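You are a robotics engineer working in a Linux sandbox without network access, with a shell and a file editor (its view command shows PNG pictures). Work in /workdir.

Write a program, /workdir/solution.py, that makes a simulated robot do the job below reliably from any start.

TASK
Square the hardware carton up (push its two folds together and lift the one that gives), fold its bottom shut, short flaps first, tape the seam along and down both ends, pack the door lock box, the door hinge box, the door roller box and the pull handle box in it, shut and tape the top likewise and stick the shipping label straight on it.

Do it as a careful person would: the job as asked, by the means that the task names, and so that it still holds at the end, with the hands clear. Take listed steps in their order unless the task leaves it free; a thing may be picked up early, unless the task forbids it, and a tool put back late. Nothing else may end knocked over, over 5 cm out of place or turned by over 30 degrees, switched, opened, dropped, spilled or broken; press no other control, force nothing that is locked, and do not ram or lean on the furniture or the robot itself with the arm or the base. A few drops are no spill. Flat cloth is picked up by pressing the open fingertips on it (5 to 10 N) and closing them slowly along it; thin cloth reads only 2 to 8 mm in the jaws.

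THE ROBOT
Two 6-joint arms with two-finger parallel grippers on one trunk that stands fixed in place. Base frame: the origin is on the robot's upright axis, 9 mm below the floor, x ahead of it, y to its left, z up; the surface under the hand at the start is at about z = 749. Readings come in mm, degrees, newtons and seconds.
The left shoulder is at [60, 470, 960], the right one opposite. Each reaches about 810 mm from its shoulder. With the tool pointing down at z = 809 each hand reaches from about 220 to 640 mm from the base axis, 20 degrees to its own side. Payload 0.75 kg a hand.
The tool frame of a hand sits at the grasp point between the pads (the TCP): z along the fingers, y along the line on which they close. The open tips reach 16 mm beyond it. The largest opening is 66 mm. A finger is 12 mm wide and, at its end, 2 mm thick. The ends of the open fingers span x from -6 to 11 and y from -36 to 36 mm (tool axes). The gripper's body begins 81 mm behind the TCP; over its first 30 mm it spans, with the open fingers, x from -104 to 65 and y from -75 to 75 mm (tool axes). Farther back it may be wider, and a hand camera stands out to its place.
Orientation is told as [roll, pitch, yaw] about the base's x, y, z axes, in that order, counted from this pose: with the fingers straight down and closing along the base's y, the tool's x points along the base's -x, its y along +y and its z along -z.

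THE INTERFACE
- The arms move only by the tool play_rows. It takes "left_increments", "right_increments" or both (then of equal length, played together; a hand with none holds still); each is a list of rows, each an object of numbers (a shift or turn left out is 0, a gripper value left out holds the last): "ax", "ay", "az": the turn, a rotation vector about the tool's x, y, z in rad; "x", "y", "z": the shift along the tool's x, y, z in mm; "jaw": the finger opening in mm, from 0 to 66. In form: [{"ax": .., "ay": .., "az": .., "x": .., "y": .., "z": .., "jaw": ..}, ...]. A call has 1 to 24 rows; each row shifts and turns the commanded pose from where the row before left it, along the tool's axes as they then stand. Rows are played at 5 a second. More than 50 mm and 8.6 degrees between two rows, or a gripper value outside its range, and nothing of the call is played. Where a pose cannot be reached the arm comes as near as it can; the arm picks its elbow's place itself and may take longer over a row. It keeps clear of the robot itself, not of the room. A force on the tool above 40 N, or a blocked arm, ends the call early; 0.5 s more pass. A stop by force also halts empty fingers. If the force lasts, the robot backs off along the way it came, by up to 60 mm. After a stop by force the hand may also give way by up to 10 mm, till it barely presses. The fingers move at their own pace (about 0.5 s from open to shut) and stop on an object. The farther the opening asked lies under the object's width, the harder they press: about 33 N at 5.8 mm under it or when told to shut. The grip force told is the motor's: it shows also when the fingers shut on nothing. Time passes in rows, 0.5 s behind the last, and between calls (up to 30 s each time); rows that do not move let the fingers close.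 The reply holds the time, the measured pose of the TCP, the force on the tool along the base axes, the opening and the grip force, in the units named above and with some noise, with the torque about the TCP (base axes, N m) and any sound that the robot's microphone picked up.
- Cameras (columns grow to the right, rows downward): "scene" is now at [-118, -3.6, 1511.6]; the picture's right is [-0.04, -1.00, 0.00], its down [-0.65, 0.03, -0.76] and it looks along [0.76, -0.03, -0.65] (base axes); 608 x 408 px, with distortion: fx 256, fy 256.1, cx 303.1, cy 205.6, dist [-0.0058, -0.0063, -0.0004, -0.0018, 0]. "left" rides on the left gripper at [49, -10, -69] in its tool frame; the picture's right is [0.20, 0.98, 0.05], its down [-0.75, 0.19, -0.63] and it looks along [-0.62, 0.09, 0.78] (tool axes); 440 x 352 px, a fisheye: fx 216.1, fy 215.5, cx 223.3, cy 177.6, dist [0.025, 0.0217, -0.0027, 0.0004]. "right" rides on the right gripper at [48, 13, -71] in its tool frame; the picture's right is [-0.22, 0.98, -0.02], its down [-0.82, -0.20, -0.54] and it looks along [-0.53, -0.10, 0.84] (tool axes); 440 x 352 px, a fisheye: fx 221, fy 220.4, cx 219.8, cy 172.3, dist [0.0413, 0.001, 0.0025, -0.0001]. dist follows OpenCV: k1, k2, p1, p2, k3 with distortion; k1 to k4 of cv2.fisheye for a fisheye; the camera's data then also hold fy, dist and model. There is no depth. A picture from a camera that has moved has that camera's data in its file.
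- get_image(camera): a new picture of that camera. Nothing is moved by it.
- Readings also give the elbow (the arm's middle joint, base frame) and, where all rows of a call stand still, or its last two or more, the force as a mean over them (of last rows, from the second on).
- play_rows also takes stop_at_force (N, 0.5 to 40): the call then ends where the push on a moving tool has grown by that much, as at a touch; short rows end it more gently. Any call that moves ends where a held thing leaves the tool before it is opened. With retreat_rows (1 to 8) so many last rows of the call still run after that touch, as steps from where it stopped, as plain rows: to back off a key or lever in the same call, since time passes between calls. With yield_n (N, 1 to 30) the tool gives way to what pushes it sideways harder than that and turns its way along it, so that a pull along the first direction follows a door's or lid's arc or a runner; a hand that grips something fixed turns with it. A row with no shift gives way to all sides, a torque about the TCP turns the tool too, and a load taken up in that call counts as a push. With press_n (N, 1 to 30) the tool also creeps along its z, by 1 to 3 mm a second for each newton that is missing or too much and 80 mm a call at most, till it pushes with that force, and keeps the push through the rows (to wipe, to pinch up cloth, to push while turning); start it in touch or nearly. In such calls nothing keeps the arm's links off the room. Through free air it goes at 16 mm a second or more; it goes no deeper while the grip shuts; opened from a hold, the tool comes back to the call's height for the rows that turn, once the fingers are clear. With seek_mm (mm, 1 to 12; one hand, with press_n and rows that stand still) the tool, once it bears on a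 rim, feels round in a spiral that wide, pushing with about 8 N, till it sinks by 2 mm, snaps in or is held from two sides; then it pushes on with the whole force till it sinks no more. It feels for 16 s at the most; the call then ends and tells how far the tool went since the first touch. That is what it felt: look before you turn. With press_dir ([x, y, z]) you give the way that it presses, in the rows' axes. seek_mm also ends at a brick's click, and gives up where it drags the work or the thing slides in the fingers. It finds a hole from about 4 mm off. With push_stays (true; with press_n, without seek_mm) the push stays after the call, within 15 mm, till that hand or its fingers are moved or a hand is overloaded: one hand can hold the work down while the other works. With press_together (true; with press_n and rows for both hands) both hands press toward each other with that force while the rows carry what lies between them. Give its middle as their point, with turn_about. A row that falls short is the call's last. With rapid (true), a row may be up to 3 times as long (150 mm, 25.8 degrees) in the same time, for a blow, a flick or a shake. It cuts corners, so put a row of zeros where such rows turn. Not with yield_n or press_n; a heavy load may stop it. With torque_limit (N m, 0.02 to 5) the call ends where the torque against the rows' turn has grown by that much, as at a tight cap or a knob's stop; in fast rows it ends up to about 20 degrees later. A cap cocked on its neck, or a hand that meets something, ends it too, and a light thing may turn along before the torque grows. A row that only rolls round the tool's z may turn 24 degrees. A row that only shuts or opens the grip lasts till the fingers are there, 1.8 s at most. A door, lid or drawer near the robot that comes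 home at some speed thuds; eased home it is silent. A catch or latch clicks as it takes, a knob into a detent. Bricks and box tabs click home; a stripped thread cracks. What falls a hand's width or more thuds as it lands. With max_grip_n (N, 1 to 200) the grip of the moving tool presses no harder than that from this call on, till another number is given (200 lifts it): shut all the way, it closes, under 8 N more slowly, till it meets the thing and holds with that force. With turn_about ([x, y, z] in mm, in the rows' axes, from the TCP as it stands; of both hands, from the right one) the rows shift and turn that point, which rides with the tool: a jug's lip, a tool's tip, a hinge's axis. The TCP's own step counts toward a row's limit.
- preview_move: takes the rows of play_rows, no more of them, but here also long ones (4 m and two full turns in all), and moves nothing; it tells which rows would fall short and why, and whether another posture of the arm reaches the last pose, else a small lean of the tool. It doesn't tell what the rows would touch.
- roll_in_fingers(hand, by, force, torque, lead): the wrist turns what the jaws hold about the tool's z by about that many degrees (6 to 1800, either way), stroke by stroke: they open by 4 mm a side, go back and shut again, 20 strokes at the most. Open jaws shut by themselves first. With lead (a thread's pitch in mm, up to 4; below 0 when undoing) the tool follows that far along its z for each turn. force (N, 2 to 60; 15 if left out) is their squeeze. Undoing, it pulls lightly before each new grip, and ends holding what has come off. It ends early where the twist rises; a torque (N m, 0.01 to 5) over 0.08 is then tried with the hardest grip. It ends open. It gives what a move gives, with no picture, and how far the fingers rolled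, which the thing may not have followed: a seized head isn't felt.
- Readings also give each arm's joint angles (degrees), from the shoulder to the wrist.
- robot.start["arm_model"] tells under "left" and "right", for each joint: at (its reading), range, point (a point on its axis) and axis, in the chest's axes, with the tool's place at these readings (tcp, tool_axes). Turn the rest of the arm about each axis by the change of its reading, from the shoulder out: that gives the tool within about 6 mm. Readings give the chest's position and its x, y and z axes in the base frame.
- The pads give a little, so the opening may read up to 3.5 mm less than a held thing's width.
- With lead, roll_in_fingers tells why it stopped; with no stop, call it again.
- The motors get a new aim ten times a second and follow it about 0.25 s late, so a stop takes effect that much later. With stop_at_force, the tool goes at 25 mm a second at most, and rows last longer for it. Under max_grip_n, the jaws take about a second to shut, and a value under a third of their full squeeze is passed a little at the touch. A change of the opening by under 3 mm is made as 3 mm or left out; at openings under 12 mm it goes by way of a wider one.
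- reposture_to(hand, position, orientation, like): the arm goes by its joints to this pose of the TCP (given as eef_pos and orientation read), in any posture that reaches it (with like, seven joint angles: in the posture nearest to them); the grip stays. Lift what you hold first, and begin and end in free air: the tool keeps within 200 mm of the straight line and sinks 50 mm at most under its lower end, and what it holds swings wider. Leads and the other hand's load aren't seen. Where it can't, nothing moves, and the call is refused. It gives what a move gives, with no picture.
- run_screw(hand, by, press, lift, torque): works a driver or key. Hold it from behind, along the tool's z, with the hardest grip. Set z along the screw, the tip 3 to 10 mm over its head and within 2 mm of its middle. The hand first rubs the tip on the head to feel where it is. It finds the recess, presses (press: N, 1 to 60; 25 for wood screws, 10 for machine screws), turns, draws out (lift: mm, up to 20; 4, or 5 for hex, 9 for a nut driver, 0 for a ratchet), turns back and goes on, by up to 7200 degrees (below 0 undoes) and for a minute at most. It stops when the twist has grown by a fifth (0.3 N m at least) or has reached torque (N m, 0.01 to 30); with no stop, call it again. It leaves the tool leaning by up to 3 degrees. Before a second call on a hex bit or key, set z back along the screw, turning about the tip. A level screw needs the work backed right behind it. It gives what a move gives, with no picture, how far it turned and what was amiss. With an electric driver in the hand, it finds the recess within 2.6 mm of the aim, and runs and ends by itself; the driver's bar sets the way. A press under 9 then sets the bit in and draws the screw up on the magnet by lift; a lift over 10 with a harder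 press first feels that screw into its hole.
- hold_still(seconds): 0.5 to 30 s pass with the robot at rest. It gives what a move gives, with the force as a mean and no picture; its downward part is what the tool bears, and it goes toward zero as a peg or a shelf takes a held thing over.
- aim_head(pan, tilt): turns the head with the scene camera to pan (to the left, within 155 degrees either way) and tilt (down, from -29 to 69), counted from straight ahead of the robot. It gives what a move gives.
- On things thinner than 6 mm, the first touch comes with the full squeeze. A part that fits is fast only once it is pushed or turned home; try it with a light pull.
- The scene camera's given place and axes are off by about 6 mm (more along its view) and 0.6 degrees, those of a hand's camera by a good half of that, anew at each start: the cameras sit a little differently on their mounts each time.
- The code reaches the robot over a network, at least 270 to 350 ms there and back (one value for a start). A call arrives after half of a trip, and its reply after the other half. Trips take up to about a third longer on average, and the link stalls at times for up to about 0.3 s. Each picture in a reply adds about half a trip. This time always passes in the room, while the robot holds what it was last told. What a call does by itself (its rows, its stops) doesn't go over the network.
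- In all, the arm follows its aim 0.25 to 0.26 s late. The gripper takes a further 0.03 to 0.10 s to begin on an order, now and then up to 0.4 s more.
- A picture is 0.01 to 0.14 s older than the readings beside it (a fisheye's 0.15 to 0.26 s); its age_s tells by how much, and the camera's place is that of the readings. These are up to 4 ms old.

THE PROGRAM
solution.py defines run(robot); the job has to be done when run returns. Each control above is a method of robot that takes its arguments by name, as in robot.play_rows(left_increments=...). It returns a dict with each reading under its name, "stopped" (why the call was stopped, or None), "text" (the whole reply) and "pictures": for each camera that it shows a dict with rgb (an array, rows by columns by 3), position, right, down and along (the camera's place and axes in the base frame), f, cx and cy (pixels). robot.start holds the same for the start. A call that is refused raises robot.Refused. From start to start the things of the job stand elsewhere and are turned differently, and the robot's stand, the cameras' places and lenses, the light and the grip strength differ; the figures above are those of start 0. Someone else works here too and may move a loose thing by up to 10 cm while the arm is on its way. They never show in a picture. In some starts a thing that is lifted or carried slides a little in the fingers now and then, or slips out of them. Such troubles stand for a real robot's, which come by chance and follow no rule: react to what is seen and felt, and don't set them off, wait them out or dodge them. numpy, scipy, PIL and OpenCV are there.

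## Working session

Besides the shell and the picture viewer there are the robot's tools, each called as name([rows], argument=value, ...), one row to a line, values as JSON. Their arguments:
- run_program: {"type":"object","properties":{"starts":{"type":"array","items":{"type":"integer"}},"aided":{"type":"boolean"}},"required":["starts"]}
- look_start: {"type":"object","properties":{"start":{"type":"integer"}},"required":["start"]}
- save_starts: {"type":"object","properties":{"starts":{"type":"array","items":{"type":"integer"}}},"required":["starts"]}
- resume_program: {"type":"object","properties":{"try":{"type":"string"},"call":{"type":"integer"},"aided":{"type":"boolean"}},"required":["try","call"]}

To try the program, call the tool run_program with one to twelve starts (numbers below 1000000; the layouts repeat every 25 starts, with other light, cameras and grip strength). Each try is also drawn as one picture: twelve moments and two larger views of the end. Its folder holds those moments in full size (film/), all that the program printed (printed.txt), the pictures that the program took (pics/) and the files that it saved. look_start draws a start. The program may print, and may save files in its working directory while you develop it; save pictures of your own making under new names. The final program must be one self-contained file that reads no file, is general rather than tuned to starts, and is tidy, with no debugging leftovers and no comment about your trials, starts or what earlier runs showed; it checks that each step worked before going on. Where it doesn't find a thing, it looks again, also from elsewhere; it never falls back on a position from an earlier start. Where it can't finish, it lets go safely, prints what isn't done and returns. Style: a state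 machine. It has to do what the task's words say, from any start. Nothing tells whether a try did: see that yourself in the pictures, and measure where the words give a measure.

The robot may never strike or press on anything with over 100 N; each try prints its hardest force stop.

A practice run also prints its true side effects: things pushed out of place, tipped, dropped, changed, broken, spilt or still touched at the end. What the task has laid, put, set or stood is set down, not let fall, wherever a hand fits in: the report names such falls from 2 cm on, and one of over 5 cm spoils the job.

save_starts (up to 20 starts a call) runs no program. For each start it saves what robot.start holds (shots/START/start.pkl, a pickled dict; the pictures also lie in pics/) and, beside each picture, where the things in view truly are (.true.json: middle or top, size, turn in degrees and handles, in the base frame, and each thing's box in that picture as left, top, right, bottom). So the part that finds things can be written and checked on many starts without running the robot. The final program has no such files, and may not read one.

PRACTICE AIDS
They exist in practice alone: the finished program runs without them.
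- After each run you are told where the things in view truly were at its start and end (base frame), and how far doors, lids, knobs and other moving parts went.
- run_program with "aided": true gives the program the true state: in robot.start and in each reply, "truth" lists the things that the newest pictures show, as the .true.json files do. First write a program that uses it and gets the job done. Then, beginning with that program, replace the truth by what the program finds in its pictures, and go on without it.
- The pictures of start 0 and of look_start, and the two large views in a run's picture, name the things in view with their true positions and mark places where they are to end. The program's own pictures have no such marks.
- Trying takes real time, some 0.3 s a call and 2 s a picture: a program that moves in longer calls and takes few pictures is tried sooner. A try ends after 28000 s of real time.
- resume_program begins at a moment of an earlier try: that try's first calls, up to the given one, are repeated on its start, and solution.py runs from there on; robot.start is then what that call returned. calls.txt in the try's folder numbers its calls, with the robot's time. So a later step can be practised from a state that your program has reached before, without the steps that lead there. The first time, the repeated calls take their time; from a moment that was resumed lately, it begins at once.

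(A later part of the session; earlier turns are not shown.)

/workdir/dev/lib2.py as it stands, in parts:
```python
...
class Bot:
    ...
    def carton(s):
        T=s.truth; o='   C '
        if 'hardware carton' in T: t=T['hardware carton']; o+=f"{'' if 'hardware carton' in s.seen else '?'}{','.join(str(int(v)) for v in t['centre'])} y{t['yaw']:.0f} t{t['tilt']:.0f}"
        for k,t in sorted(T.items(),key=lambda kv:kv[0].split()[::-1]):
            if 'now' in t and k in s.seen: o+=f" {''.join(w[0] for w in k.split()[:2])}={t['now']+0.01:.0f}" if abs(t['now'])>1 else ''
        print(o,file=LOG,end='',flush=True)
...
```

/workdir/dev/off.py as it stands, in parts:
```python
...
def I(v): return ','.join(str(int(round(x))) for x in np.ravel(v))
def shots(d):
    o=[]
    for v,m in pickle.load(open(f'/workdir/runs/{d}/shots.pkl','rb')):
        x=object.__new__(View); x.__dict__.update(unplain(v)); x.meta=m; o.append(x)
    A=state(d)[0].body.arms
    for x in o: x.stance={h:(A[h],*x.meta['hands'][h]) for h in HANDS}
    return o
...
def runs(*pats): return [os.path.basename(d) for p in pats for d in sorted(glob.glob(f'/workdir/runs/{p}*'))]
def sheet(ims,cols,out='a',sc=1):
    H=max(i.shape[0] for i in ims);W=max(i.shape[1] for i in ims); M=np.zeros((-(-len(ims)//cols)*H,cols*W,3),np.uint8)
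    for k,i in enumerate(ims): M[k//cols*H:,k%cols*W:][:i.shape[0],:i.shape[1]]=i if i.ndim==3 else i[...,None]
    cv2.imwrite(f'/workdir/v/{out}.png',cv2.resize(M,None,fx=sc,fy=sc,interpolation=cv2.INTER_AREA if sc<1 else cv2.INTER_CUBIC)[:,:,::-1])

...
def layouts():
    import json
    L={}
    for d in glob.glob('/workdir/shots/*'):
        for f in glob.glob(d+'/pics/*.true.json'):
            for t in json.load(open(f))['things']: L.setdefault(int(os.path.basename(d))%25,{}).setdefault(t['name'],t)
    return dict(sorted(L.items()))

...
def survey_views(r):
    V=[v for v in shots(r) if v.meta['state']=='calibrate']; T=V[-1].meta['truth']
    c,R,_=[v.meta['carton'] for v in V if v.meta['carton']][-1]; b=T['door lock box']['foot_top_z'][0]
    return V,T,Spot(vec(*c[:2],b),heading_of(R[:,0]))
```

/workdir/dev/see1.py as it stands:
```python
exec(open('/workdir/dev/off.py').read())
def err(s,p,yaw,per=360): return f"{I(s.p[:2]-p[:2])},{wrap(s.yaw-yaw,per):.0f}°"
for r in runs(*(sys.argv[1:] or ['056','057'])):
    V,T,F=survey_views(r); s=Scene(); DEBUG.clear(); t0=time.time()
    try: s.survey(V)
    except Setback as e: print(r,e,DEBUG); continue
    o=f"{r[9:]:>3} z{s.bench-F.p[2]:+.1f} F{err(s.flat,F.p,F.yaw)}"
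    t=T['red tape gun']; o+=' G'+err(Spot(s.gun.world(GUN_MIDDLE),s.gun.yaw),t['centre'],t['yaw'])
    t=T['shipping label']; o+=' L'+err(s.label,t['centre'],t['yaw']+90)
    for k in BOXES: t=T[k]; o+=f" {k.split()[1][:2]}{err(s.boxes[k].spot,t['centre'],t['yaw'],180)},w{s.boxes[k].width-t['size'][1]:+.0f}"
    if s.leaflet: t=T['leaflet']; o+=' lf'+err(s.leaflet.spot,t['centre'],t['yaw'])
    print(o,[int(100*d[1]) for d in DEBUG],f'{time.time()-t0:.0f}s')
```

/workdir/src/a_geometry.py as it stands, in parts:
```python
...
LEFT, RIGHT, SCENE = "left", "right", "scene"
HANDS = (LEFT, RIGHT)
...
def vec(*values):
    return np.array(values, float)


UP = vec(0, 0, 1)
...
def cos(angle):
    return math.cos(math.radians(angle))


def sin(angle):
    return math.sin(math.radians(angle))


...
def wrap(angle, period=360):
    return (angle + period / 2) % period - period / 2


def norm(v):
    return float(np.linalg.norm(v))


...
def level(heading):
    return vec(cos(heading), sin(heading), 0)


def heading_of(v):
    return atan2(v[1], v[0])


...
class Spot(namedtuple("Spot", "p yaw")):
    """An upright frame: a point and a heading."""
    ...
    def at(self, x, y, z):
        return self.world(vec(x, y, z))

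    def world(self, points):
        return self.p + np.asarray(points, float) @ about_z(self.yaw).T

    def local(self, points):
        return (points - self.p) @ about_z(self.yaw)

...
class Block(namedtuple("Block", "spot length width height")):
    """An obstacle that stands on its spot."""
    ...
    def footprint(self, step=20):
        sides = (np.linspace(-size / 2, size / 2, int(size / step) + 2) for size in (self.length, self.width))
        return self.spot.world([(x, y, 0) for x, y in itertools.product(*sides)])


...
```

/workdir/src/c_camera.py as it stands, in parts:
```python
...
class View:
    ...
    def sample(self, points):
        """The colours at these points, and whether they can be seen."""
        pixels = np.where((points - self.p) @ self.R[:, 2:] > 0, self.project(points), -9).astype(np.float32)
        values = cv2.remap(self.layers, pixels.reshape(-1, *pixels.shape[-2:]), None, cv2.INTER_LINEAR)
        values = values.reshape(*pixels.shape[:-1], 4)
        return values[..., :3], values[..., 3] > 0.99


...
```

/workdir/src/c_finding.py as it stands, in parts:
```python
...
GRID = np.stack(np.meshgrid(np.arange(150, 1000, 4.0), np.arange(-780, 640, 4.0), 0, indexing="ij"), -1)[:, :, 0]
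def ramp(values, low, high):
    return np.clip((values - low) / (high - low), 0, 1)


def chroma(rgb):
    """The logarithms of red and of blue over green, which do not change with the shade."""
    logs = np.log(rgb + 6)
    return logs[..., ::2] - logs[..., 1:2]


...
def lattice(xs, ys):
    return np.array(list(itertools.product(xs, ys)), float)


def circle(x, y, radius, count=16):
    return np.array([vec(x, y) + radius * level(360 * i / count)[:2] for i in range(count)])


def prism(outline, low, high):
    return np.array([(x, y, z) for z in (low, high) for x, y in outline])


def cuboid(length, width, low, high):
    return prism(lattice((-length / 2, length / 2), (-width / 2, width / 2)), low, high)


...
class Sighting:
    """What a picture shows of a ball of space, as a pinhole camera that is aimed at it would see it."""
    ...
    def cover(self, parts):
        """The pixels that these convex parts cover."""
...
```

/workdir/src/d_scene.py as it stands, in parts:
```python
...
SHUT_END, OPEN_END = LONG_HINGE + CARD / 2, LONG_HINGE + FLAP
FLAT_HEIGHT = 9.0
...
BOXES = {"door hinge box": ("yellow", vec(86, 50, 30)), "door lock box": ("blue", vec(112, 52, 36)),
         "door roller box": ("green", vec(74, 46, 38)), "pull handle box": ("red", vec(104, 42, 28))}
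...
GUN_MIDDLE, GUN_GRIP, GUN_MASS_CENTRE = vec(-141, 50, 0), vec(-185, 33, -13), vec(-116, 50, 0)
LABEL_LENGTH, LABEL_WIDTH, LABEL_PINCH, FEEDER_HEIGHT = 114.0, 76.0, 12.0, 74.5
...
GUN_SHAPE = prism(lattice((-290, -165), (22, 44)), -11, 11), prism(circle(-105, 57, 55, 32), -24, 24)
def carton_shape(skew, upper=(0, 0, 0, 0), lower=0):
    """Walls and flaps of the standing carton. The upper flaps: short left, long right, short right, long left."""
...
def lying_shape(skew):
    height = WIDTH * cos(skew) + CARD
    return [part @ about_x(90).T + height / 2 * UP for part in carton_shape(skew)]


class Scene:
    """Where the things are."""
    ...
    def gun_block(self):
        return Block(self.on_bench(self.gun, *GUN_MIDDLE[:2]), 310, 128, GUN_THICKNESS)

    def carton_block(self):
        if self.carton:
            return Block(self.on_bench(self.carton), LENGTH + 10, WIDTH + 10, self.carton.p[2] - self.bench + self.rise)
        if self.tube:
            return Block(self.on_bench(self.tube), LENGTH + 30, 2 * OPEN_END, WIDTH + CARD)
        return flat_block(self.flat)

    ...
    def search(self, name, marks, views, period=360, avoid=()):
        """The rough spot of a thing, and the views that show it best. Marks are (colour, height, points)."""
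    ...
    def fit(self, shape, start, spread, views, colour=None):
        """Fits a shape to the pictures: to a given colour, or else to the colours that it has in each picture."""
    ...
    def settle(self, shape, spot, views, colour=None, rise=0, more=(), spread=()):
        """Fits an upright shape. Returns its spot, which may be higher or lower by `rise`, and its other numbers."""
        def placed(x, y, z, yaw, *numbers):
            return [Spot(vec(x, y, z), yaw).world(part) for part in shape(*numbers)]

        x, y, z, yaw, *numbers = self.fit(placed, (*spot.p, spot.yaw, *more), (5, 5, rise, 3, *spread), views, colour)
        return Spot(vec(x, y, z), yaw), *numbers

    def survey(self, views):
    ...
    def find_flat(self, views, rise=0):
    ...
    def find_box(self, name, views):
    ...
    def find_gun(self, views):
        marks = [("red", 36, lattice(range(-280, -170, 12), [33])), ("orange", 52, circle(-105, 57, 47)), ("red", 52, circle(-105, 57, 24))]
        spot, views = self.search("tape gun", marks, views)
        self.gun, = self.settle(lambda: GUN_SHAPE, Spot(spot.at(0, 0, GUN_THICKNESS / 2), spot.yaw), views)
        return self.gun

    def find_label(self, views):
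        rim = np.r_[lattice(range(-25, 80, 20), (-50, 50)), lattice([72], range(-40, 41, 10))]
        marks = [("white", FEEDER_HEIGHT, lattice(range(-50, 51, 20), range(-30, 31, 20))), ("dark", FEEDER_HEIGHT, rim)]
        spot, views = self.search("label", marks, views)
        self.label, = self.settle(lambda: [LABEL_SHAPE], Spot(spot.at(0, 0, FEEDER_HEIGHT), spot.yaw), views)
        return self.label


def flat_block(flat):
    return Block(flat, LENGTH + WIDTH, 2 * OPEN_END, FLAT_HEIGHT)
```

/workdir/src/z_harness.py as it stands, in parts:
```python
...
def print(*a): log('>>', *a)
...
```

View /workdir/v/a.png

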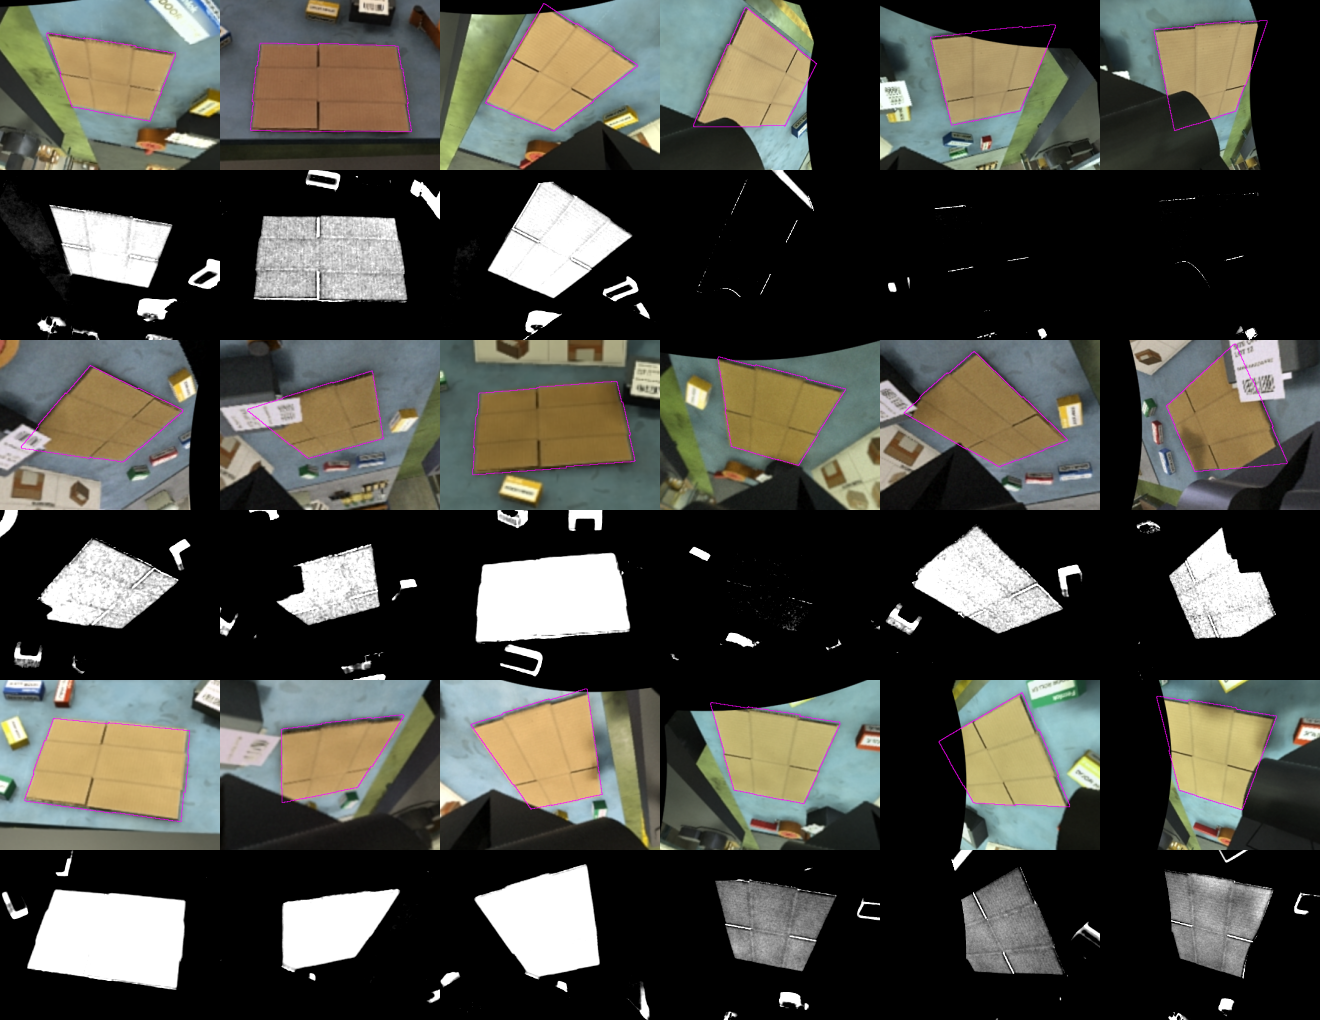

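```bash
cd /workdir && ./ed d <<'E'
            samples = [view.sample(GRID[40:130:3, 70:320:3] + self.bench * UP) for view in views if view.camera == camera]
            self.bench_colours[camera] = np.median(np.vstack([rgb[known] for rgb, known in samples]), axis=0)
=>
            self.bench_colours[camera] = bench_colour([view for view in views if view.camera == camera], self.bench)
====
        rim = np.r_[lattice(range(-25, 80, 20), (-50, 50)), lattice([72], range(-40, 41, 10))]
        marks = [("white", FEEDER_HEIGHT, lattice(range(-50, 51, 20), range(-30, 31, 20))), ("dark", FEEDER_HEIGHT, rim)]
=>
        marks = [("white", FEEDER_HEIGHT, lattice(range(-50, 51, 20), range(-30, 31, 20))),
                 ("dark", FEEDER_HEIGHT - 8, lattice((66, 76), range(-50, 51, 20)))]
====
        spot, = self.settle(lambda: parts, spot, views, "card", rise)
=>
        spot, = self.settle(lambda: parts, spot, views, None, rise)
E
./ed src/c_finding.py <<'E'
def likeness(
=>
def bench_colour(views, height):
    """The bench is the bluest of the large areas in front of the robot."""
    samples = [view.sample(prism(lattice(range(330, 680, 12), range(-480, 480, 12)), height, height)) for view in views]
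    rgb = np.vstack([rgb[known & (rgb[:, 1] > 55)] for rgb, known in samples])
    order = np.argsort(chroma(rgb) @ (1, -1))
    return np.median(rgb[order[:len(order) // 2]], axis=0)


def likeness(
====
        return ramp(shade, 1.2, 0.6)
=>
        return np.maximum(ramp(shade, 0.9, 0.5), ramp(shade, 1.4, 1.1) * ramp(tint @ (1, -1), 0.03, 0.15))
E
python3 dev/see1.py; python3 - <<'E'
exec(open('dev/off.py').read())
for r in runs('056','057'):
    V,T,F=survey_views(r); s=Scene(); s.bench=F.p[2]+3
    for c in (*HANDS, SCENE): s.bench_colours[c]=bench_colour([v for v in V if v.camera==c],745)
    _s=Scene.settle; s.settle=lambda sh,sp,v,colour=None,rise=0,**k:_s(s,sh,sp,v,colour,4,**k)
    print(r[9:],np.round([s.find_flat(V).p[2],s.find_label(V).p[2]-74.5,s.find_gun(V).p[2]-29,*(s.find_box(k,V).spot.p[2] for k in BOXES)]-F.p[2],1))
E
```

```text
  5 z+2.1 F2,-1,-0° G3,-1,3° L1,-3,-0° hi-1,-3,0°,w+1 lo1,-4,-0°,w-1 ro0,-4,1°,w-1 ha0,-2,-0°,w-0 [93, 99, 96, 80, 71, 75, 72] 6s
 10 z+7.0 F1,2,-1° G0,5,2° L-1,1,-1° hi-6,2,-0°,w+1 lo-3,1,-1°,w+0 ro-4,0,-1°,w-2 ha4,2,1°,w-0 [80, 96, 91, 74, 50, 51, 50] 6s
 12 z+2.2 F-4,0,0° G2,3,-1° L1,1,0° hi1,2,0°,w+1 lo-1,1,-1°,w-1 ro1,0,-1°,w+0 ha2,1,-0°,w+0 [82, 93, 96, 78, 61, 75, 71] 6s
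 15 z-1.4 F-2,4,-0° G-4,0,-0° L-1,-1,1° hi-2,0,-2°,w-0 lo-1,3,0°,w-1 ro-2,1,-0°,w-1 ha0,3,0°,w-0 [81, 96, 95, 91, 75, 75, 85] 6s
 17 z+7.5 F1,4,-1° G-1,5,2° L-3,0,0° hi0,1,0°,w-1 lo-4,-1,1°,w-3 ro0,1,-1°,w-3 ha-4,2,-0°,w-1 [81, 94, 97, 77, 57, 70, 71] 6s
 18 z+4.1 F-1,-3,-0° G1,1,-0° L-2,0,-0° hi282,-321,-23°,w+18 lo-4,1,-0°,w-1 ro-4,3,1°,w-0 ha0,-1,-1°,w-1 [83, 95, 97, 82, 49, 65, 63] 6s
  2 z+5.9 F0,-2,0° G0,3,0° L-1,1,-0° hi-3,0,1°,w-4 lo-4,0,0°,w-3 ro0,-1,0°,w-4 ha0,-2,-1°,w-2 [93, 95, 95, 92, 72, 85, 71] 6s
  3 z-0.9 F-1,-4,-1° G-2,1,0° L-1,-1,-0° hi-1,-1,-0°,w+2 lo-1,-1,-0°,w-0 ro-4,-1,-0°,w+0 ha0,-3,-0°,w+1 [92, 92, 93, 77, 72, 84, 76] 6s
  6 z-2.0 F-1,0,0° G-1,3,0° L2,2,0° hi1,1,0°,w-1 lo1,-2,-0°,w-2 ro1,1,0°,w-1 ha3,0,0°,w-1 [98, 93, 91, 95, 72, 84, 78] 6s
  8 z+0.5 F0,-2,0° G1,2,2° L1,1,-0° hi0,0,-1°,w+1 lo0,-1,0°,w-1 ro1,-1,0°,w-0 ha2,0,-0°,w+1 [88, 89, 89, 73, 75, 69, 82] 6s
5 [ 3.6  1.8  3.5  2.5  3.2 -0.4  2. ]
10 [ 3.1  1.8  2.5  0.8 -0.8 -0.2  3.2]
12 [ 0.4  1.4  1.6 -0.4 -2.4  1.   1.6]
15 [ 3.  -1.2 -2.2 -1.6 -2.6 -1.2 -0.8]
17 [ 5.2  2.5  3.2  2.   1.2 -0.7  2.8]
18 [ 3.   1.2  2.6  7.2 -3.  -0.6 -0.1]
2 [ 4.1  2.4  2.4  2.4 -1.   3.2  1.6]
3 [-0.7  1.   0.4  1.4 -2.1 -4.8  0.5]
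6 [1.8 0.8 1.  1.9 3.  1.  2.4]
8 [ 4.   2.5  2.3  2.  -0.4  1.6  2.4]
```

```bash
cd /workdir && ./ed d <<'E'
        self.bench = self.find_flat(views, rise=6).p[2]
        self.find_gun(views)
        self.find_label(views)
=>
        for _ in range(2):
            self.bench = self.find_label(views, rise=5).p[2] - FEEDER_HEIGHT
        self.find_flat(views)
        self.find_gun(views)
====
    def find_flat(self, views, rise=0):
=>
    def find_flat(self, views):
====
spot, views, None, rise)
=>
spot, views, "card")
====
    def find_label(self, views):
=>
    def find_label(self, views, rise=0):
====
FEEDER_HEIGHT), spot.yaw), views)
=>
FEEDER_HEIGHT), spot.yaw), views, rise=rise)
====
12.0, 74.5
=>
12.0, 75.5
====
        spot, views = self.search(name, marks, views)
=>
        spot, views = self.search(name, marks, views, avoid=[self.gun_block(), self.carton_block()])
E
python3 dev/see1.py; python3 - <<'E'
exec(open('dev/off.py').read())
ims=[]
for r in runs('056','057'):
    V,T,F=survey_views(r); s=Scene(); s.bench=F.p[2]
    for c in (*HANDS, SCENE): s.bench_colours[c]=bench_colour([v for v in V if v.camera==c],745)
    t=T['red tape gun']; g=Spot(Spot(vec(*t['centre']),t['yaw']).world(-GUN_MIDDLE),t['yaw'])
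    W=sorted([v for v in V if v.sample(g.world(np.vstack(GUN_SHAPE)))[1].mean()>.9],key=lambda v:norm(v.p-g.p))[:6]
    sh=lambda x0,x1,y0,y1,h,cx,cy,rr,hh:[g.world(prism(lattice((x0,x1),(y0,y1)),-h,h)),g.world(prism(circle(cx,cy,rr,32),-hh,hh))]
    p=s.fit(sh,(-290,-165,22,44,11,-105,57,55,24),[2]*9,W); print(p)
    if len(ims)<8:
        for v in W[:2]:
            S=Sighting(v,g.world(GUN_MIDDLE),180); m=S.cover(sh(*p)); im=S.rgb.astype(np.uint8).copy(); im[cv2.morphologyEx(m,cv2.MORPH_GRADIENT,np.ones((2,2)))>0]=(0,255,0); ims+=[im]
t=T['leaflet']; print(t); L=Spot(vec(*t['centre'][:2],F.p[2]),t['yaw'])
for v in sorted([v for v in V if v.sample(L.world(cuboid(420,100,0,200)))[1].mean()>.7],key=lambda v:-abs(v.p[1]))[:4]:
    S=Sighting(v,L.at(0,0,130),280); m=S.cover([L.world(cuboid(420,193,0,0))]); im=S.rgb.astype(np.uint8).copy(); im[cv2.morphologyEx(m,cv2.MORPH_GRADIENT,np.ones((2,2)))>0]=(0,255,0); ims+=[im]
sheet(ims,6,sc=.62)
E
```

```text
  5 z+0.8 F2,-1,0° G3,-1,3° L1,-3,-0° hi0,-3,0°,w+1 lo2,-4,-0°,w-0 ro0,-4,0°,w-1 ha0,-2,-0°,w+0 [92, 96, 92, 99, 82, 73, 77, 75] 7s
 10 z+1.0 F-1,-3,0° G2,2,-1° L0,2,-0° hi0,0,0°,w+2 lo-1,-1,-1°,w-0 ro-1,-1,-0°,w-1 ha0,1,0°,w+1 [82, 93, 89, 97, 87, 62, 70, 73] 6s
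 12 z+0.5 F-4,2,-0° G2,2,-1° L1,1,1° hi2,1,1°,w+1 lo-1,1,-0°,w-0 ro1,0,-1°,w+1 ha2,1,-0°,w+0 [89, 96, 90, 94, 80, 64, 81, 74] 6s
 15 z-2.7 F-2,4,0° G-3,1,-0° L-1,-1,1° hi-2,0,-0°,w-1 lo0,3,0°,w-1 ro-2,1,-0°,w-1 ha0,3,0°,w+0 [94, 96, 86, 96, 92, 77, 79, 86] 7s
 17 z+1.2 F-1,-4,-0° G1,3,2° L0,1,-0° hi-1,0,0°,w+1 lo-1,0,0°,w-1 ro-1,0,-1°,w-1 ha0,0,0°,w+1 [95, 96, 88, 97, 87, 68, 86, 85] 7s
 18 z+0.8 F-2,-6,-0° G1,-1,-1° L0,-1,-1° hi284,-304,-54°,w+27 lo-1,0,-0°,w-1 ro-1,0,0°,w-0 ha-1,0,-1°,w-0 [87, 97, 91, 95, 82, 56, 74, 75] 7s
  2 z+2.2 F-1,2,0° G0,2,-1° L-1,1,-0° hi-2,0,0°,w-2 lo-3,0,-0°,w-2 ro0,-2,-0°,w-3 ha-2,-1,-1°,w-1 [95, 95, 95, 95, 93, 77, 85, 72] 7s
  3 z-1.1 F-1,-5,-0° G-2,1,0° L-1,-1,-0° hi-1,-1,-0°,w+2 lo-1,-1,-0°,w-0 ro-4,-1,-0°,w+0 ha0,-3,-0°,w+1 [93, 92, 92, 92, 78, 72, 85, 77] 7s
  6 z-1.2 F1,2,0° G-2,6,-0° L0,2,0° hi0,0,1°,w-1 lo1,-2,0°,w-2 ro0,1,1°,w-1 ha3,0,0°,w-1 [91, 91, 96, 93, 96, 71, 85, 78] 7s
  8 z+1.0 F0,-1,-0° G1,2,2° L1,1,-1° hi0,0,-1°,w+1 lo0,0,-0°,w-1 ro1,-1,0°,w-0 ha1,0,-1°,w+1 [90, 91, 87, 88, 73, 75, 69, 82] 6s
[-290.  -162.5   21.2   43.3   11.6 -101.8   57.1   54.7   24.7]
[-289.9 -164.    22.1   44.1   12.1 -104.3   58.4   53.9   26.1]
[-289.5 -162.2   22.6   43.7   13.5 -102.9   58.7   54.8   23.8]
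[-292.2 -165.    23.    45.3   12.4 -104.9   60.    54.5   23.1]
[-289.6 -163.    22.7   44.1   13.8 -103.3   58.1   54.4   24.6]
[-290.3 -162.8   21.4   44.1   11.8 -102.4   59.7   54.7   22.6]
[-290.6 -164.    22.    44.    11.6 -103.8   57.8   54.3   24. ]
[-295.4 -164.9   22.    44.3   11.1 -105.4   59.6   54.    23.9]
[-289.2 -163.7   22.    43.2   12.6 -104.2   57.9   54.1   24.5]
[-290.7 -164.9   22.2   44.9   11.7 -103.4   59.7   54.2   24.2]
{'name': 'leaflet', 'centre': [799.0, -7.0, 877.0], 'size': [420.0, 193.0, 265.0], 'yaw': -92.0, 'tilt': 0, 'foot_top_z': [745.0, 1010.0]}
```

View /workdir/v/a.png

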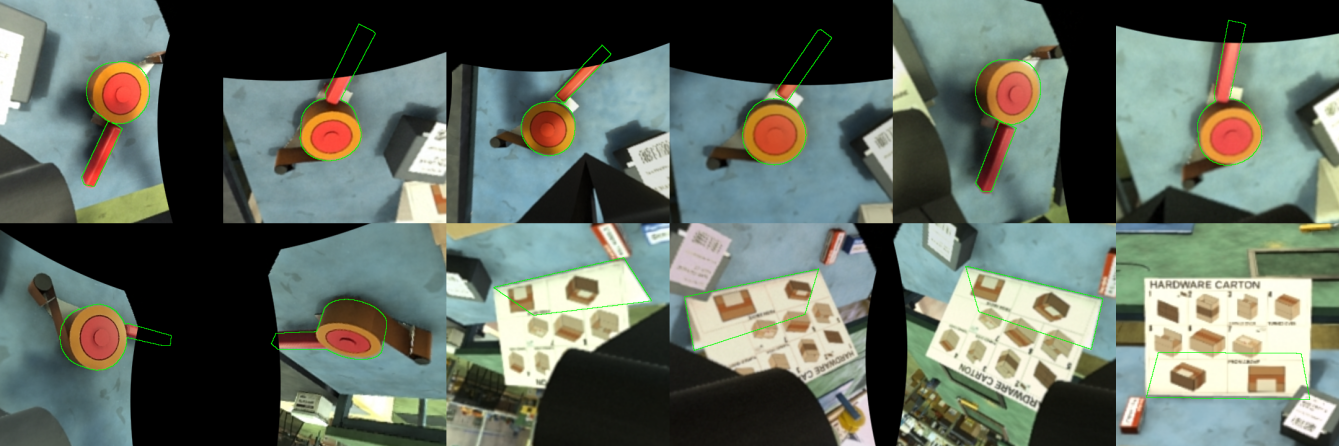

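```bash
cd /workdir && python3 - <<'E'
exec(open('dev/off.py').read())
for r in runs('056','057'):
    V,T,F=survey_views(r); s=Scene(); s.bench=F.p[2]
    for c in (*HANDS, SCENE): s.bench_colours[c]=bench_colour([v for v in V if v.camera==c],745)
    W=sorted(V,key=lambda v:-v.sample(flat_block(F).footprint())[1].mean())[:7]
    p=s.fit(lambda x0,x1,y0,y1,l,h:[F.world(prism(lattice((x0,x1),(y0,y1)),l,h))],(-182,182,-126,126,3,9),[2]*6,W,'card')
    t=T['leaflet']; L=Spot(vec(*t['centre'][:2],F.p[2]),t['yaw'])
    W=sorted(V,key=lambda v:-v.sample(L.world(cuboid(420,100,0,200)))[1].mean())[:7]
    q=s.fit(lambda x0,x1,y0,y1,h:[L.world([(x,y,z) for x in (x0,x1) for y,z in((y0,0),(y1,h))])],(-210,210,-96,70,265),[4,4,4,10,4],W)
    print(p,q,t['size'])
print(sorted(round(L['leaflet']['yaw']) for L in layouts().values()))
for r in runs('058','059','06','07','08','09'):
    try: V=shots(r)
    except Exception as e: continue
    print(r,' '.join(f"{k[:9]}:{len(list(g))}" for k,g in itertools.groupby(V,lambda v:str(v.meta['state']))),end=' | ')
E
```

```text
[-175.3  179.8 -125.7  128.4    5.4    7.1] [-209.4  213.2  -89.4   54.8  266.6] [420.0, 193.0, 265.0]
[-177.2  176.  -126.   124.7    5.8   10.9] [-210.6  209.8  -90.7   51.9  266.2] [420.0, 193.0, 265.0]
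[-177.9  179.5 -127.4  125.     5.     7.3] [-213.2  211.   -88.8   55.7  265.7] [420.0, 193.0, 265.0]
[-177.2  176.9 -126.5  123.9   -0.6    3.9] [-212.   209.8  -92.8   56.   260.2] [420.0, 193.0, 265.0]
[-175.6  178.  -125.1  124.     3.2    9. ] [-214.6  210.4  -90.4   52.4  266.8] [420.0, 193.0, 265.0]
[-175.9  180.3 -123.2  124.8    3.9   11.3] [-211.   210.6  -90.9   50.5  265.8] [420.0, 193.0, 265.0]
[-176.6  178.  -126.6  125.2    1.4   15.6] [-213.2  211.3  -87.2   49.9  268.8] [420.0, 193.0, 265.0]
[-178.   178.3 -128.   125.4    4.1    4.1] [-211.   212.   -91.5   58.5  261.6] [420.0, 193.0, 265.0]
[-178.3  179.  -126.6  126.9    0.9    9.7] [-212.9  212.   -90.6   53.4  264.6] [420.0, 193.0, 265.0]
[-180.8  176.2 -125.5  125.7    7.     7. ] [-211.5  211.4  -90.4   53.9  266.8] [420.0, 193.0, 265.0]Traceback (most recent call last):
  File "<stdin>", line 11, in <module>
  File "<stdin>", line 11, in <genexpr>
KeyError: 'leaflet'
```

```bash
cd /workdir && ./ed d <<'E'
GUN_SHAPE = prism(lattice((-290, -165), (22, 44)), -11, 11), prism(circle(-105, 57, 55, 32), -24, 24)
=>
GUN_SHAPE = prism(lattice((-290, -164), (22, 44)), -12, 12), prism(circle(-103.6, 58.7, 54.4, 32), -24, 24)
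FLAT_SHAPE = cuboid(356, 252, 3, FLAT_HEIGHT)
LEAFLET_SHAPE = np.array([(x, y, z) for x in (-211, 211) for y, z in ((-90, 0), (54, 265))])
====
        def placed(x, y, z, yaw, *numbers):
...
        return Spot(vec(x, y, z), yaw), *numbers
=>
        points = np.vstack(shape(*more))
        middle = (points.min(0) + points.max(0)) / 2

        def placed(x, y, z, yaw, *numbers):
            return [Spot(vec(x, y, z), yaw).world(part - middle) for part in shape(*numbers)]

        x, y, z, yaw, *numbers = self.fit(placed, (*spot.world(middle), spot.yaw, *more), (5, 5, rise, 3, *spread), views, colour)
        return Spot(Spot(vec(x, y, z), yaw).world(-middle), yaw), *numbers
====
        parts = lying_shape(-88)
        spot, = self.settle(lambda: parts, spot, views, "card")
=>
        spot, = self.settle(lambda: [FLAT_SHAPE], spot, views, "card")
====
np.linspace(-176, 176, 9)
=>
np.linspace(-172, 172, 9)
====
        self.find_flat(views)
=>
        self.find_leaflet(views)
        self.find_flat(views)
====
avoid=[self.gun_block(), self.carton_block()])
=>
avoid=[self.gun_block(), self.carton_block(), self.leaflet])
====
    def find_box(self, name, views):
=>
    def find_tube(self, views):
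        marks = [("card", height, lattice(shift + np.linspace(-100, 100, 4), (-120, 0, 120))) for shift, height in ((-15, 6), (15, 140))]
        spot, views = self.search("carton", marks, views)
        spot = Spot(spot.p, self.flat.yaw + wrap(spot.yaw - self.flat.yaw, 180))
        self.tube, self.skew = self.settle(lying_shape, spot, views, "card", more=[-12], spread=[5])
        return self.tube

    def find_carton(self, views):
        """Finds the standing carton, how far it is out of square, and how far its upper flaps are folded."""
        lower = 90 if self.upright else 0
        height = SHUT_END if self.upright else OPEN_END
        walls = np.r_[lattice(np.linspace(-100, 100, 5), (-72, 72)), lattice((-102, 102), (-36, 0, 36))]
        spot, views = self.search("carton", [("card", 8, walls), ("card", height + 44, walls)], views, 180)
        self.carton, self.skew, *self.flaps = self.settle(
            lambda skew, *flaps: carton_shape(skew, flaps, lower), Spot(spot.p + height * UP, spot.yaw), views, "card",
            more=[self.skew, *self.flaps], spread=[3, 12, 12, 12, 12])
        return self.carton

    def find_leaflet(self, views):
        marks = [("white", height, lattice(range(-200, 201, 25), [0.54 * height - 90])) for height in (8, 130, 250)]
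        spot, views = self.search("leaflet", marks, views)
        spot, = self.settle(lambda: [LEAFLET_SHAPE], spot, views)
        self.leaflet = Block(spot, 424, 196, 267)

    def find_box(self, name, views):
====
        self.boxes, self.bench_colours = {}, {}
=>
        self.boxes, self.bench_colours = {}, {}
        self.skew, self.flaps, self.upright = 0, [0] * 4, False
E
python3 dev/see1.py; cat > dev/see2.py <<'E'
exec(open('/workdir/dev/off.py').read())
def groups(V):
    G=[]
    for v in V:
        if G and v.meta['n']==G[-1][-1].meta['n']: G[-1].append(v)
        else: G.append([v])
    return G
def true_flaps(v,c):
    o=[None]*4
    for k,t in v.meta['truth'].items():
        if k.endswith('flap') and t['pivot'][2]>c.p[2]+30:
            l=c.local(vec(*t['pivot'])); o[(0 if l[0]<0 else 2) if abs(l[0])>70 else (1 if l[1]<0 else 3)]=t['now']
    return o
if __name__=='__main__':
  S5=Scene(); S5.survey(survey_views('056_start5')[0])
  for r in runs(*sys.argv[1:]):
    for g in groups(shots(r)):
        m=g[-1].meta
        if m['state']=='calibrate' or len(g)<2 or not m['carton']: continue
        c,R,a=m['carton']; s=S5; t0=time.time(); DEBUG.clear()
        try:
          if abs(R[2,1])>.99:
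            C=Spot(c,wrap(heading_of(R[:,0])+90,180)-90); sk=wrap(heading_of(R[:,0]*cos(a)+R[:,2]*sin(a))-C.yaw-90,180); tf=true_flaps(g[-1],C)
            s.upright=c[2]<830; s.skew=0; s.flaps=[30*round((f or 0)/30) for f in tf]; k=s.find_carton(g)
            print(r[:3],m['state'][:9],''.join(v.camera[0] for v in g),I(k.p-C.p),f"{k.yaw-C.yaw:.1f}° sk{sk:.0f}{s.skew-sk:+.1f}",' '.join(f"{-99 if a is None else a:.0f}/{b:.0f}" for a,b in zip(tf,s.flaps)),DEBUG[0][1],f"{time.time()-t0:.1f}s")
          elif a>30:
            s.flat=Spot(c,heading_of(R[:,0])); k=s.find_tube(g); print(r[:3],'tube',I(k.p-c),f"{k.yaw-s.flat.yaw:.1f} {a-90:.0f}/{s.skew:.0f}",DEBUG[0][1])
          else: k=s.find_flat(g); print(r[:3],'flat',I(k.p-c),f"{k.yaw-heading_of(R[:,0]):.1f}",DEBUG[0][1])
        except Setback as e: print(r,m['state'],e)
E
python3 dev/see2.py 058_start5 059 06[0-7] 07[2-6] 081 089
```

```text
  5 z+0.8 F0,-3,0° G2,-2,2° L1,-3,-0° hi0,-3,0°,w+1 lo2,-4,-0°,w-0 ro0,-4,0°,w-1 ha0,-2,-0°,w+0 lf-10,-2,-173° [92, 96, 85, 96, 99, 82, 73, 77, 75] 8s
 10 z+1.0 F-1,-1,-0° G1,2,-1° L0,2,-0° hi0,0,0°,w+2 lo-1,-1,-1°,w-0 ro-1,-1,-0°,w-1 ha0,1,0°,w+1 lf23,-26,-179° [82, 93, 71, 92, 97, 87, 62, 70, 73] 8s
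 12 z+0.5 F0,2,-0° G0,3,-1° L1,1,1° hi2,1,1°,w+1 lo-1,1,-0°,w-0 ro1,0,-1°,w+1 ha2,1,-0°,w+0 lf42,-4,179° [89, 96, 56, 95, 94, 80, 64, 81, 74] 7s
 15 z-2.7 F-2,0,0° G-3,-1,-0° L-1,-1,1° hi-2,0,-0°,w-1 lo0,3,0°,w-1 ro-2,1,-0°,w-1 ha0,3,0°,w+0 lf6,-2,-172° [94, 96, 83, 88, 96, 92, 77, 79, 86] 8s
 17 z+1.2 F-1,-1,-0° G1,1,1° L0,1,-0° hi-1,0,0°,w+1 lo-1,0,0°,w-1 ro-1,0,-1°,w-1 ha0,0,0°,w+1 lf26,0,-178° [95, 96, 81, 92, 97, 87, 68, 86, 85] 8s
 18 z+0.8 F-2,-2,-0° G1,0,-0° L0,-1,-1° hi-1,0,0°,w+1 lo-1,0,-0°,w-1 ro-1,0,0°,w-0 ha-1,0,-1°,w-0 lf10,1,-177° [87, 97, 70, 94, 95, 79, 56, 74, 75] 7s
  2 z+2.2 F-1,0,0° G-1,2,-1° L-1,1,-0° hi-2,0,0°,w-2 lo-3,0,-0°,w-2 ro0,-2,-0°,w-3 ha-2,-1,-1°,w-1 lf-11,-2,-175° [95, 95, 71, 97, 95, 93, 77, 85, 72] 8s
  3 z-1.1 F-1,-2,0° G-2,-1,0° L-1,-1,-0° hi-1,-1,-0°,w+2 lo-1,-1,-0°,w-0 ro-4,-1,-0°,w+0 ha0,-3,-0°,w+1 lf15,6,-171° [93, 92, 84, 94, 92, 78, 72, 85, 77] 8s
  6 z-1.2 F0,0,1° G-3,5,-0° L0,2,0° hi0,0,1°,w-1 lo1,-2,0°,w-2 ro0,1,1°,w-1 ha3,0,0°,w-1 lf1,-13,-175° [91, 91, 82, 99, 93, 96, 71, 85, 78] 8s
  8 z+1.0 F0,3,0° G0,2,1° L1,1,-1° hi0,0,-1°,w+1 lo0,0,-0°,w-1 ro1,-1,0°,w-0 ha1,0,-1°,w+1 lf6,0,-176° [90, 91, 78, 90, 88, 73, 75, 69, 82] 8s
059 flat 0,-3,-6 360.1 0.85
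059 flat 0,-3,-7 360.3 0.84
059 flat -1,-3,-6 360.2 0.85
059 flat 0,-2,-4 360.4 0.83
059 flat -1,-3,-6 360.8 0.96
059 flat 0,-3,-6 360.6 0.97
059 tube 3,-3,-78 -0.0 0/-1 0.95
059 fold_shor slr 30,-6,1 78.1° sk-20+31.4 1/34 0/-36 1/28 0/-19 0.98 0.4s
059 fold_long sl -4,-14,1 24.1° sk-58+101.1 -9/6 -34/-44 4/-12 -2/-8 0.85 0.3sTraceback (most recent call last):
  File "/workdir/dev/see2.py", line 25, in <module>
    print(r[:3],m['state'][:9],''.join(v.camera[0] for v in g),I(k.p-C.p),f"{k.yaw-C.yaw:.1f}° sk{sk:.0f}{s.skew-sk:+.1f}",' '.join(f"{-99 if a is None else a:.0f}/{b:.0f}" for a,b in zip(tf,s.flaps)),DEBUG[0][1],f"{time.time()-t0:.1f}s")
                ~~~~~~~~~~^^^^
TypeError: 'NoneType' object is not subscriptable
```

```bash
cd /workdir && ./ed d <<'E'
    def search(self, name, marks, views, period=360, avoid=()):
=>
    def search(self, name, marks, views, yaw=0, leeway=180, avoid=()):
====
np.arange(-period / 2, period / 2, 5))
=>
yaw + np.arange(-leeway, leeway, 5))
====
        spot, views = self.search("carton", marks, views, 180)
=>
        spot, views = self.search("carton", marks, views, -180, 90)
====
        spot, views = self.search("carton", marks, views)
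        spot = Spot(spot.p, self.flat.yaw + wrap(spot.yaw - self.flat.yaw, 180))
=>
        spot, views = self.search("carton", marks, views, self.flat.yaw, 45)
====
        spot, views = self.search("carton", [("card", 8, walls), ("card", height + 44, walls)], views, 180)
=>
        walls = walls @ (level(0)[:2], level(90 + self.skew)[:2])
        spot, views = self.search("carton", [("card", 8, walls), ("card", height + 44, walls)], views, self.carton.yaw, 45)
====
self.search("leaflet", marks, views)
=>
self.search("leaflet", marks, views, -90, 60)
E
sed -i 's/k=s.find_carton(g)/s.carton=C.turned(12); k=s.find_carton(g)/; s/if abs(R\[2,1\])>.99:/if abs(R[2,1])>.99 and a>60:/; s/elif a>30:/elif abs(R[2,1])>.5: continue\n          elif a>30:/; s/for a,b in zip(tf,s.flaps)/for a,b in zip(tf or [],s.flaps)/' dev/see2.py; sed -i 's/^    return o$/    return o/' dev/see2.py
python3 dev/see1.py | grep -o 'lf[^ ]*' | tr '\n' ' '; python3 dev/see2.py 058_start5 059 06[0-7] 07[2-6] 081 089 2>&1| grep -v flat
```

```text
lf1,-2,-0° lf-1,2,0° lf2,1,0° lf1,2,0° lf1,1,0° lf-2,1,-0° lf4,-36,-23° lf0,-1,-1° lf2,3,-0° lf1,0,0° 059 tube 2,-2,-78 0.5 0/-1 0.96
059 fold_shor slr 12,-2,1 57.4° sk-20+39.1 1/21 0/-4 1/13 0/-1 0.94 0.4s
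Traceback (most recent call last):
  File "/workdir/dev/see2.py", line 25, in <module>
    print(r[:3],m['state'][:9],''.join(v.camera[0] for v in g),I(k.p-C.p),f"{k.yaw-C.yaw:.1f}° sk{sk:.0f}{s.skew-sk:+.1f}",' '.join(f"{-99 if a is None else a:.0f}/{b:.0f}" for a,b in zip(tf or [],s.flaps)),DEBUG[0][1],f"{time.time()-t0:.1f}s")
                ~~~~~~~~~~^^^^
TypeError: 'NoneType' object is not subscriptable
```

```bash
cd /workdir && sed -i "s/m\['state'\]\[:9\]/str(m['state'])[:9]/" dev/see2.py; cat >> dev/off.py <<'E'

SHOW=[]
def show_fits(ev=True):
    g=globals(); _f=g['fit_outline']
    def f(shape,start,spread,S):
        r=_f(shape,start,spread,S); SHOW.append([])
        for s in S:
            im=s.rgb.astype(np.uint8).copy(); e=np.dstack([(127+120*s.evidence).astype(np.uint8)]*3)
            for p,c in ((start,(0,120,255)),(r,(0,255,0))):
                m=cv2.morphologyEx(s.cover(shape(*p)),cv2.MORPH_GRADIENT,np.ones((2,2)))>0; im[m]=c; e[m]=c
            SHOW[-1]+=[im,e] if ev else [im]
        return r
    g['fit_outline']=f
E
python3 - <<'E'
__name__='x'; exec(open('dev/see2.py').read())
s=Scene(); s.survey(survey_views('056_start5')[0]); show_fits()
g=[g for g in groups(shots('059_start5')) if g[0].meta['state']=='fold_short_flaps'][0]
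c,R,a=g[-1].meta['carton']; print(c,R,a); s.carton=Spot(c,wrap(heading_of(R[:,0])+90,180)-90); s.skew=-10; print(s.carton,s.find_carton(g),s.skew)
sheet(SHOW[-1],6,sc=.62)
E
```

```text
[407.8  53.8 876.2] [[-0. -0.  1.]
 [-1. -0. -0.]
 [ 0. -1. -0.]] 70.3
Spot(p=array([407.8,  53.8, 876.2]), yaw=-91.7007947674946) Spot(p=array([413.4,  51. , 877.3]), yaw=np.float64(-91.55079476749461)) -17.770000000000003
```

View /workdir/v/a.png

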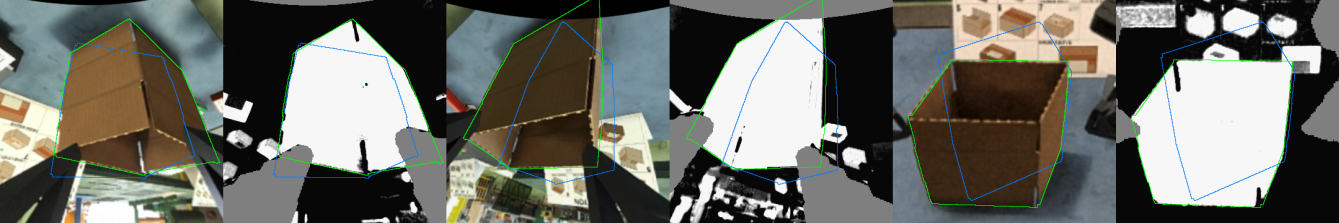

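```bash
cd /workdir && ./ed d <<'E'
        spot, views = self.search("carton", [("card", 8, walls), ("card", height + 44, walls)], views, self.carton.yaw, 45)
=>
        marks = [("card", 4, walls), ("card", height + 44, walls), ("not card", 0, walls * (1.16, 1.24))]
        spot, views = self.search("carton", marks, views, self.carton.yaw, 45)
====
        marks = [("white", height, lattice(range(-200, 201, 25), [0.54 * height - 90])) for height in (8, 130, 250)]
=>
        marks = [("white", height, lattice(range(-200, 201, 25), [0.54 * height - 90])) for height in (8, 130, 250)]
        marks.append(("not white", 0, lattice(range(-200, 201, 25), [-102])))
E
./ed src/c_finding.py <<'E'
    tint, shade = 
=>
    if colour.startswith("not "):
        return 1 - likeness(rgb, colour[4:], bench)
    tint, shade = 
E
python3 dev/see1.py | grep -o 'lf[^ ]*' | tr '\n' ' '; python3 dev/see2.py 058_start5 059 06[0-7] 07[2-6] 081 089 2>&1| grep -v flat
```

```text
lf1,-2,-0° lf-1,2,-0° lf2,1,0° lf-1,2,-0° lf0,2,0° lf-2,0,-0° lf2,2,0° lf-1,-2,-1° lf1,3,-0° lf0,0,-0° 059 tube 2,-2,-78 0.5 0/-1 0.96
059 fold_shor slr 5,-3,1 -0.2° sk-20+1.9 1/4 0/0 1/1 0/5 0.76 0.4s
060 None slr 5,-3,1 -0.2° sk-20+1.9 1/4 0/-1 1/1 0/5 0.76 0.4s
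061 true_up slr 6,-2,1 -0.7° sk-20+2.3 1/5 0/-0 1/1 0/5 0.75 0.3s
062 true_up slr 6,-2,1 -0.7° sk-20+2.3 1/5 0/-0 1/1 0/5 0.75 0.4s
063 true_up slr 6,-2,1 -0.7° sk-20+2.3 1/5 0/-0 1/1 0/5 0.75 0.4s
063 true_up slr 5,-1,1 -0.8° sk7+0.0 1/3 0/1 1/4 0/7 0.78 0.3s
063 fold_long sl 3,-5,1 0.2° sk1-1.2 84/90 0/-3 102/90 0/3 0.78 0.2s
063 fold_long sr 0,0,1 -1.5° sk2+1.2 90/90 90/91 90/90 0/0 0.74 0.2s
063 fold_long slr 1,21,1 -1.5° sk2+15.6 90/100 89/49 90/90 90/81 0.63 0.4s
064 fold_long sl 3,-5,1 0.2° sk1-1.3 84/90 0/-4 102/90 0/2 0.78 0.3s
064 fold_long sr 1,0,1 -1.0° sk2+0.6 90/91 90/90 90/90 0/1 0.75 0.2s
064 fold_long slr 2,15,1 -0.8° sk2+11.4 90/99 89/47 90/90 90/90 0.63 0.3s
064 take_gun sr 1,-1,1 -0.9° sk2+0.4 90/90 88/90 90/90 90/90 0.62 0.2s
064 tape slr 0,1,1 -0.1° sk2+1.3 90/73 88/96 90/93 90/94 0.62 0.4s
065 take_gun sr 1,-1,1 -1.0° sk2+0.6 90/90 88/91 90/90 90/92 0.62 0.2s
065 tape slr 5,-1,1 -2.8° sk2+2.2 90/74 88/100 90/97 90/101 0.63 0.3s
065 tape slr 0,1,1 0.8° sk2-0.4 90/90 88/86 90/90 90/103 0.59 0.4s
065 tape slr -1,-1,1 0.7° sk-3+0.6 90/90 88/93 90/90 90/91 0.65 0.3s
065 tape slr 0,-2,1 -0.9° sk-3+2.6 90/90 88/92 90/90 90/91 0.7 0.3s
065 put_gun_b sr -1,-1,1 -1.2° sk-3+3.8 89/90 53/60 89/90 53/70 0.66 0.2s
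065 check_tap slr 0,-3,1 -1.3° sk-3+0.6 89/92 53/56 89/88 53/54 0.7 0.4s
066 tube 3,-2,-78 0.2 0/-0 0.96
066 true_up slr 3,-2,1 1.1° sk-23-0.6 1/6 -0/4 2/4 -0/1 0.72 0.5s
067 tube 3,-2,-78 0.2 0/-1 0.96
067 true_up slr -14,-6,1 28.0° sk-3+10.8 0/9 0/-18 -0/-16 0/-14 0.74 0.3s
067 fold_long sr 2,0,1 1.2° sk-1+0.1 101/90 0/-2 82/90 0/3 0.69 0.3s
067 fold_long sl 4,-2,1 0.5° sk-3-1.3 90/90 90/95 90/100 0/2 0.75 0.3s
067 fold_long sr 4,1,1 0.0° sk-3-0.9 90/90 90/95 90/90 88/105 0.7 0.2s
067 take_gun sr 3,-1,1 0.4° sk-3-2.7 90/90 90/88 90/92 88/102 0.78 0.2s
067 tape slr 490,141,1 33.2° sk-3+3.7 90/-3 90/90 90/-8 88/88 0.7 0.3s
072 tape slr 501,146,1 32.0° sk-3+8.5 90/1 90/90 90/-8 88/86 0.69 0.3s
072 tape slr -10,11,1 -1.8° sk-2+15.6 90/93 90/89 90/89 90/85 0.72 0.3s
072 put_gun_b sr 1,-1,1 0.9° sk-2-2.4 90/90 90/80 90/91 90/99 0.8 0.2s
072 check_tap slr 1,-3,1 0.8° sk-2-1.0 90/90 90/88 90/90 90/90 0.77 0.3s
073 turn_over slr 3,-2,1 -0.2° sk-2-1.5 90/90 90/96 90/96 90/123 0.73 0.3s
074 None slr 3,-2,1 0.2° sk-2-1.8 90/90 90/96 90/96 90/123 0.73 0.3s
074 None slr 1,-4,1 -1.4° sk-2+0.0 90/90 90/113 90/86 90/90 0.65 0.4s
074 None slr 0,-5,-3 -1.2° sk-2+0.6 90/72 90/84 90/80 90/86 0.67 0.3s
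075 None slr 3,-2,1 0.2° sk-2-1.8 90/90 90/96 90/96 90/123 0.73 0.3s
076 None slr 3,-2,1 0.2° sk-2-1.8 90/90 90/96 90/96 90/123 0.73 0.3s
081 fold_shor slr 2,-4,1 0.9° sk2-0.8 -0/2 -30/-29 0/5 -28/-27 0.75 0.4s
081 fold_long sr 0,0,1 0.2° sk2+1.7 98/90 -30/-32 82/90 -28/-25 0.7 0.3s
081 fold_long sl 4,0,1 2.7° sk0-2.9 90/90 90/88 90/90 -28/-25 0.76 0.3s
081 fold_long sr 1,-2,1 0.2° sk0-1.7 90/90 90/93 90/90 89/108 0.68 0.3s
081 take_gun sr 0,-2,1 0.2° sk0-0.8 90/90 90/93 90/90 89/94 0.74 0.2s
081 tape slr 467,98,1 31.2° sk0-2.0 90/-0 90/16 90/42 89/86 0.68 0.4s
081 put_gun_b sr 0,-3,1 0.8° sk0-1.5 87/90 53/57 87/90 52/53 0.76 0.2s
081 check_tap slr 0,-2,1 -0.5° sk0-0.3 87/83 53/57 87/90 52/53 0.83 0.3s
089 fold_long sr 0,1,1 1.6° sk2-1.1 98/90 -30/-31 82/90 -28/-24 0.7 0.4s
089 fold_long sl 2,-3,1 0.5° sk0-0.4 90/90 90/91 90/92 -28/-26 0.75 0.3s
089 fold_long sr 1,-2,1 0.2° sk0-2.5 90/90 90/94 90/90 90/117 0.71 0.3s
089 take_gun sr 1,-2,1 0.2° sk0-1.7 90/90 90/89 90/90 90/96 0.75 0.2s
089 tape slr 456,92,1 30.2° sk-0+6.0 90/-4 90/5 90/32 90/90 0.69 0.3s
089 put_gun_b sr 1,-2,1 0.0° sk0-2.6 90/90 90/82 90/90 90/97 0.78 0.2s
089 check_tap slr 0,-2,1 -0.2° sk0+1.1 90/81 90/84 90/90 90/84 0.73 0.4s
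```

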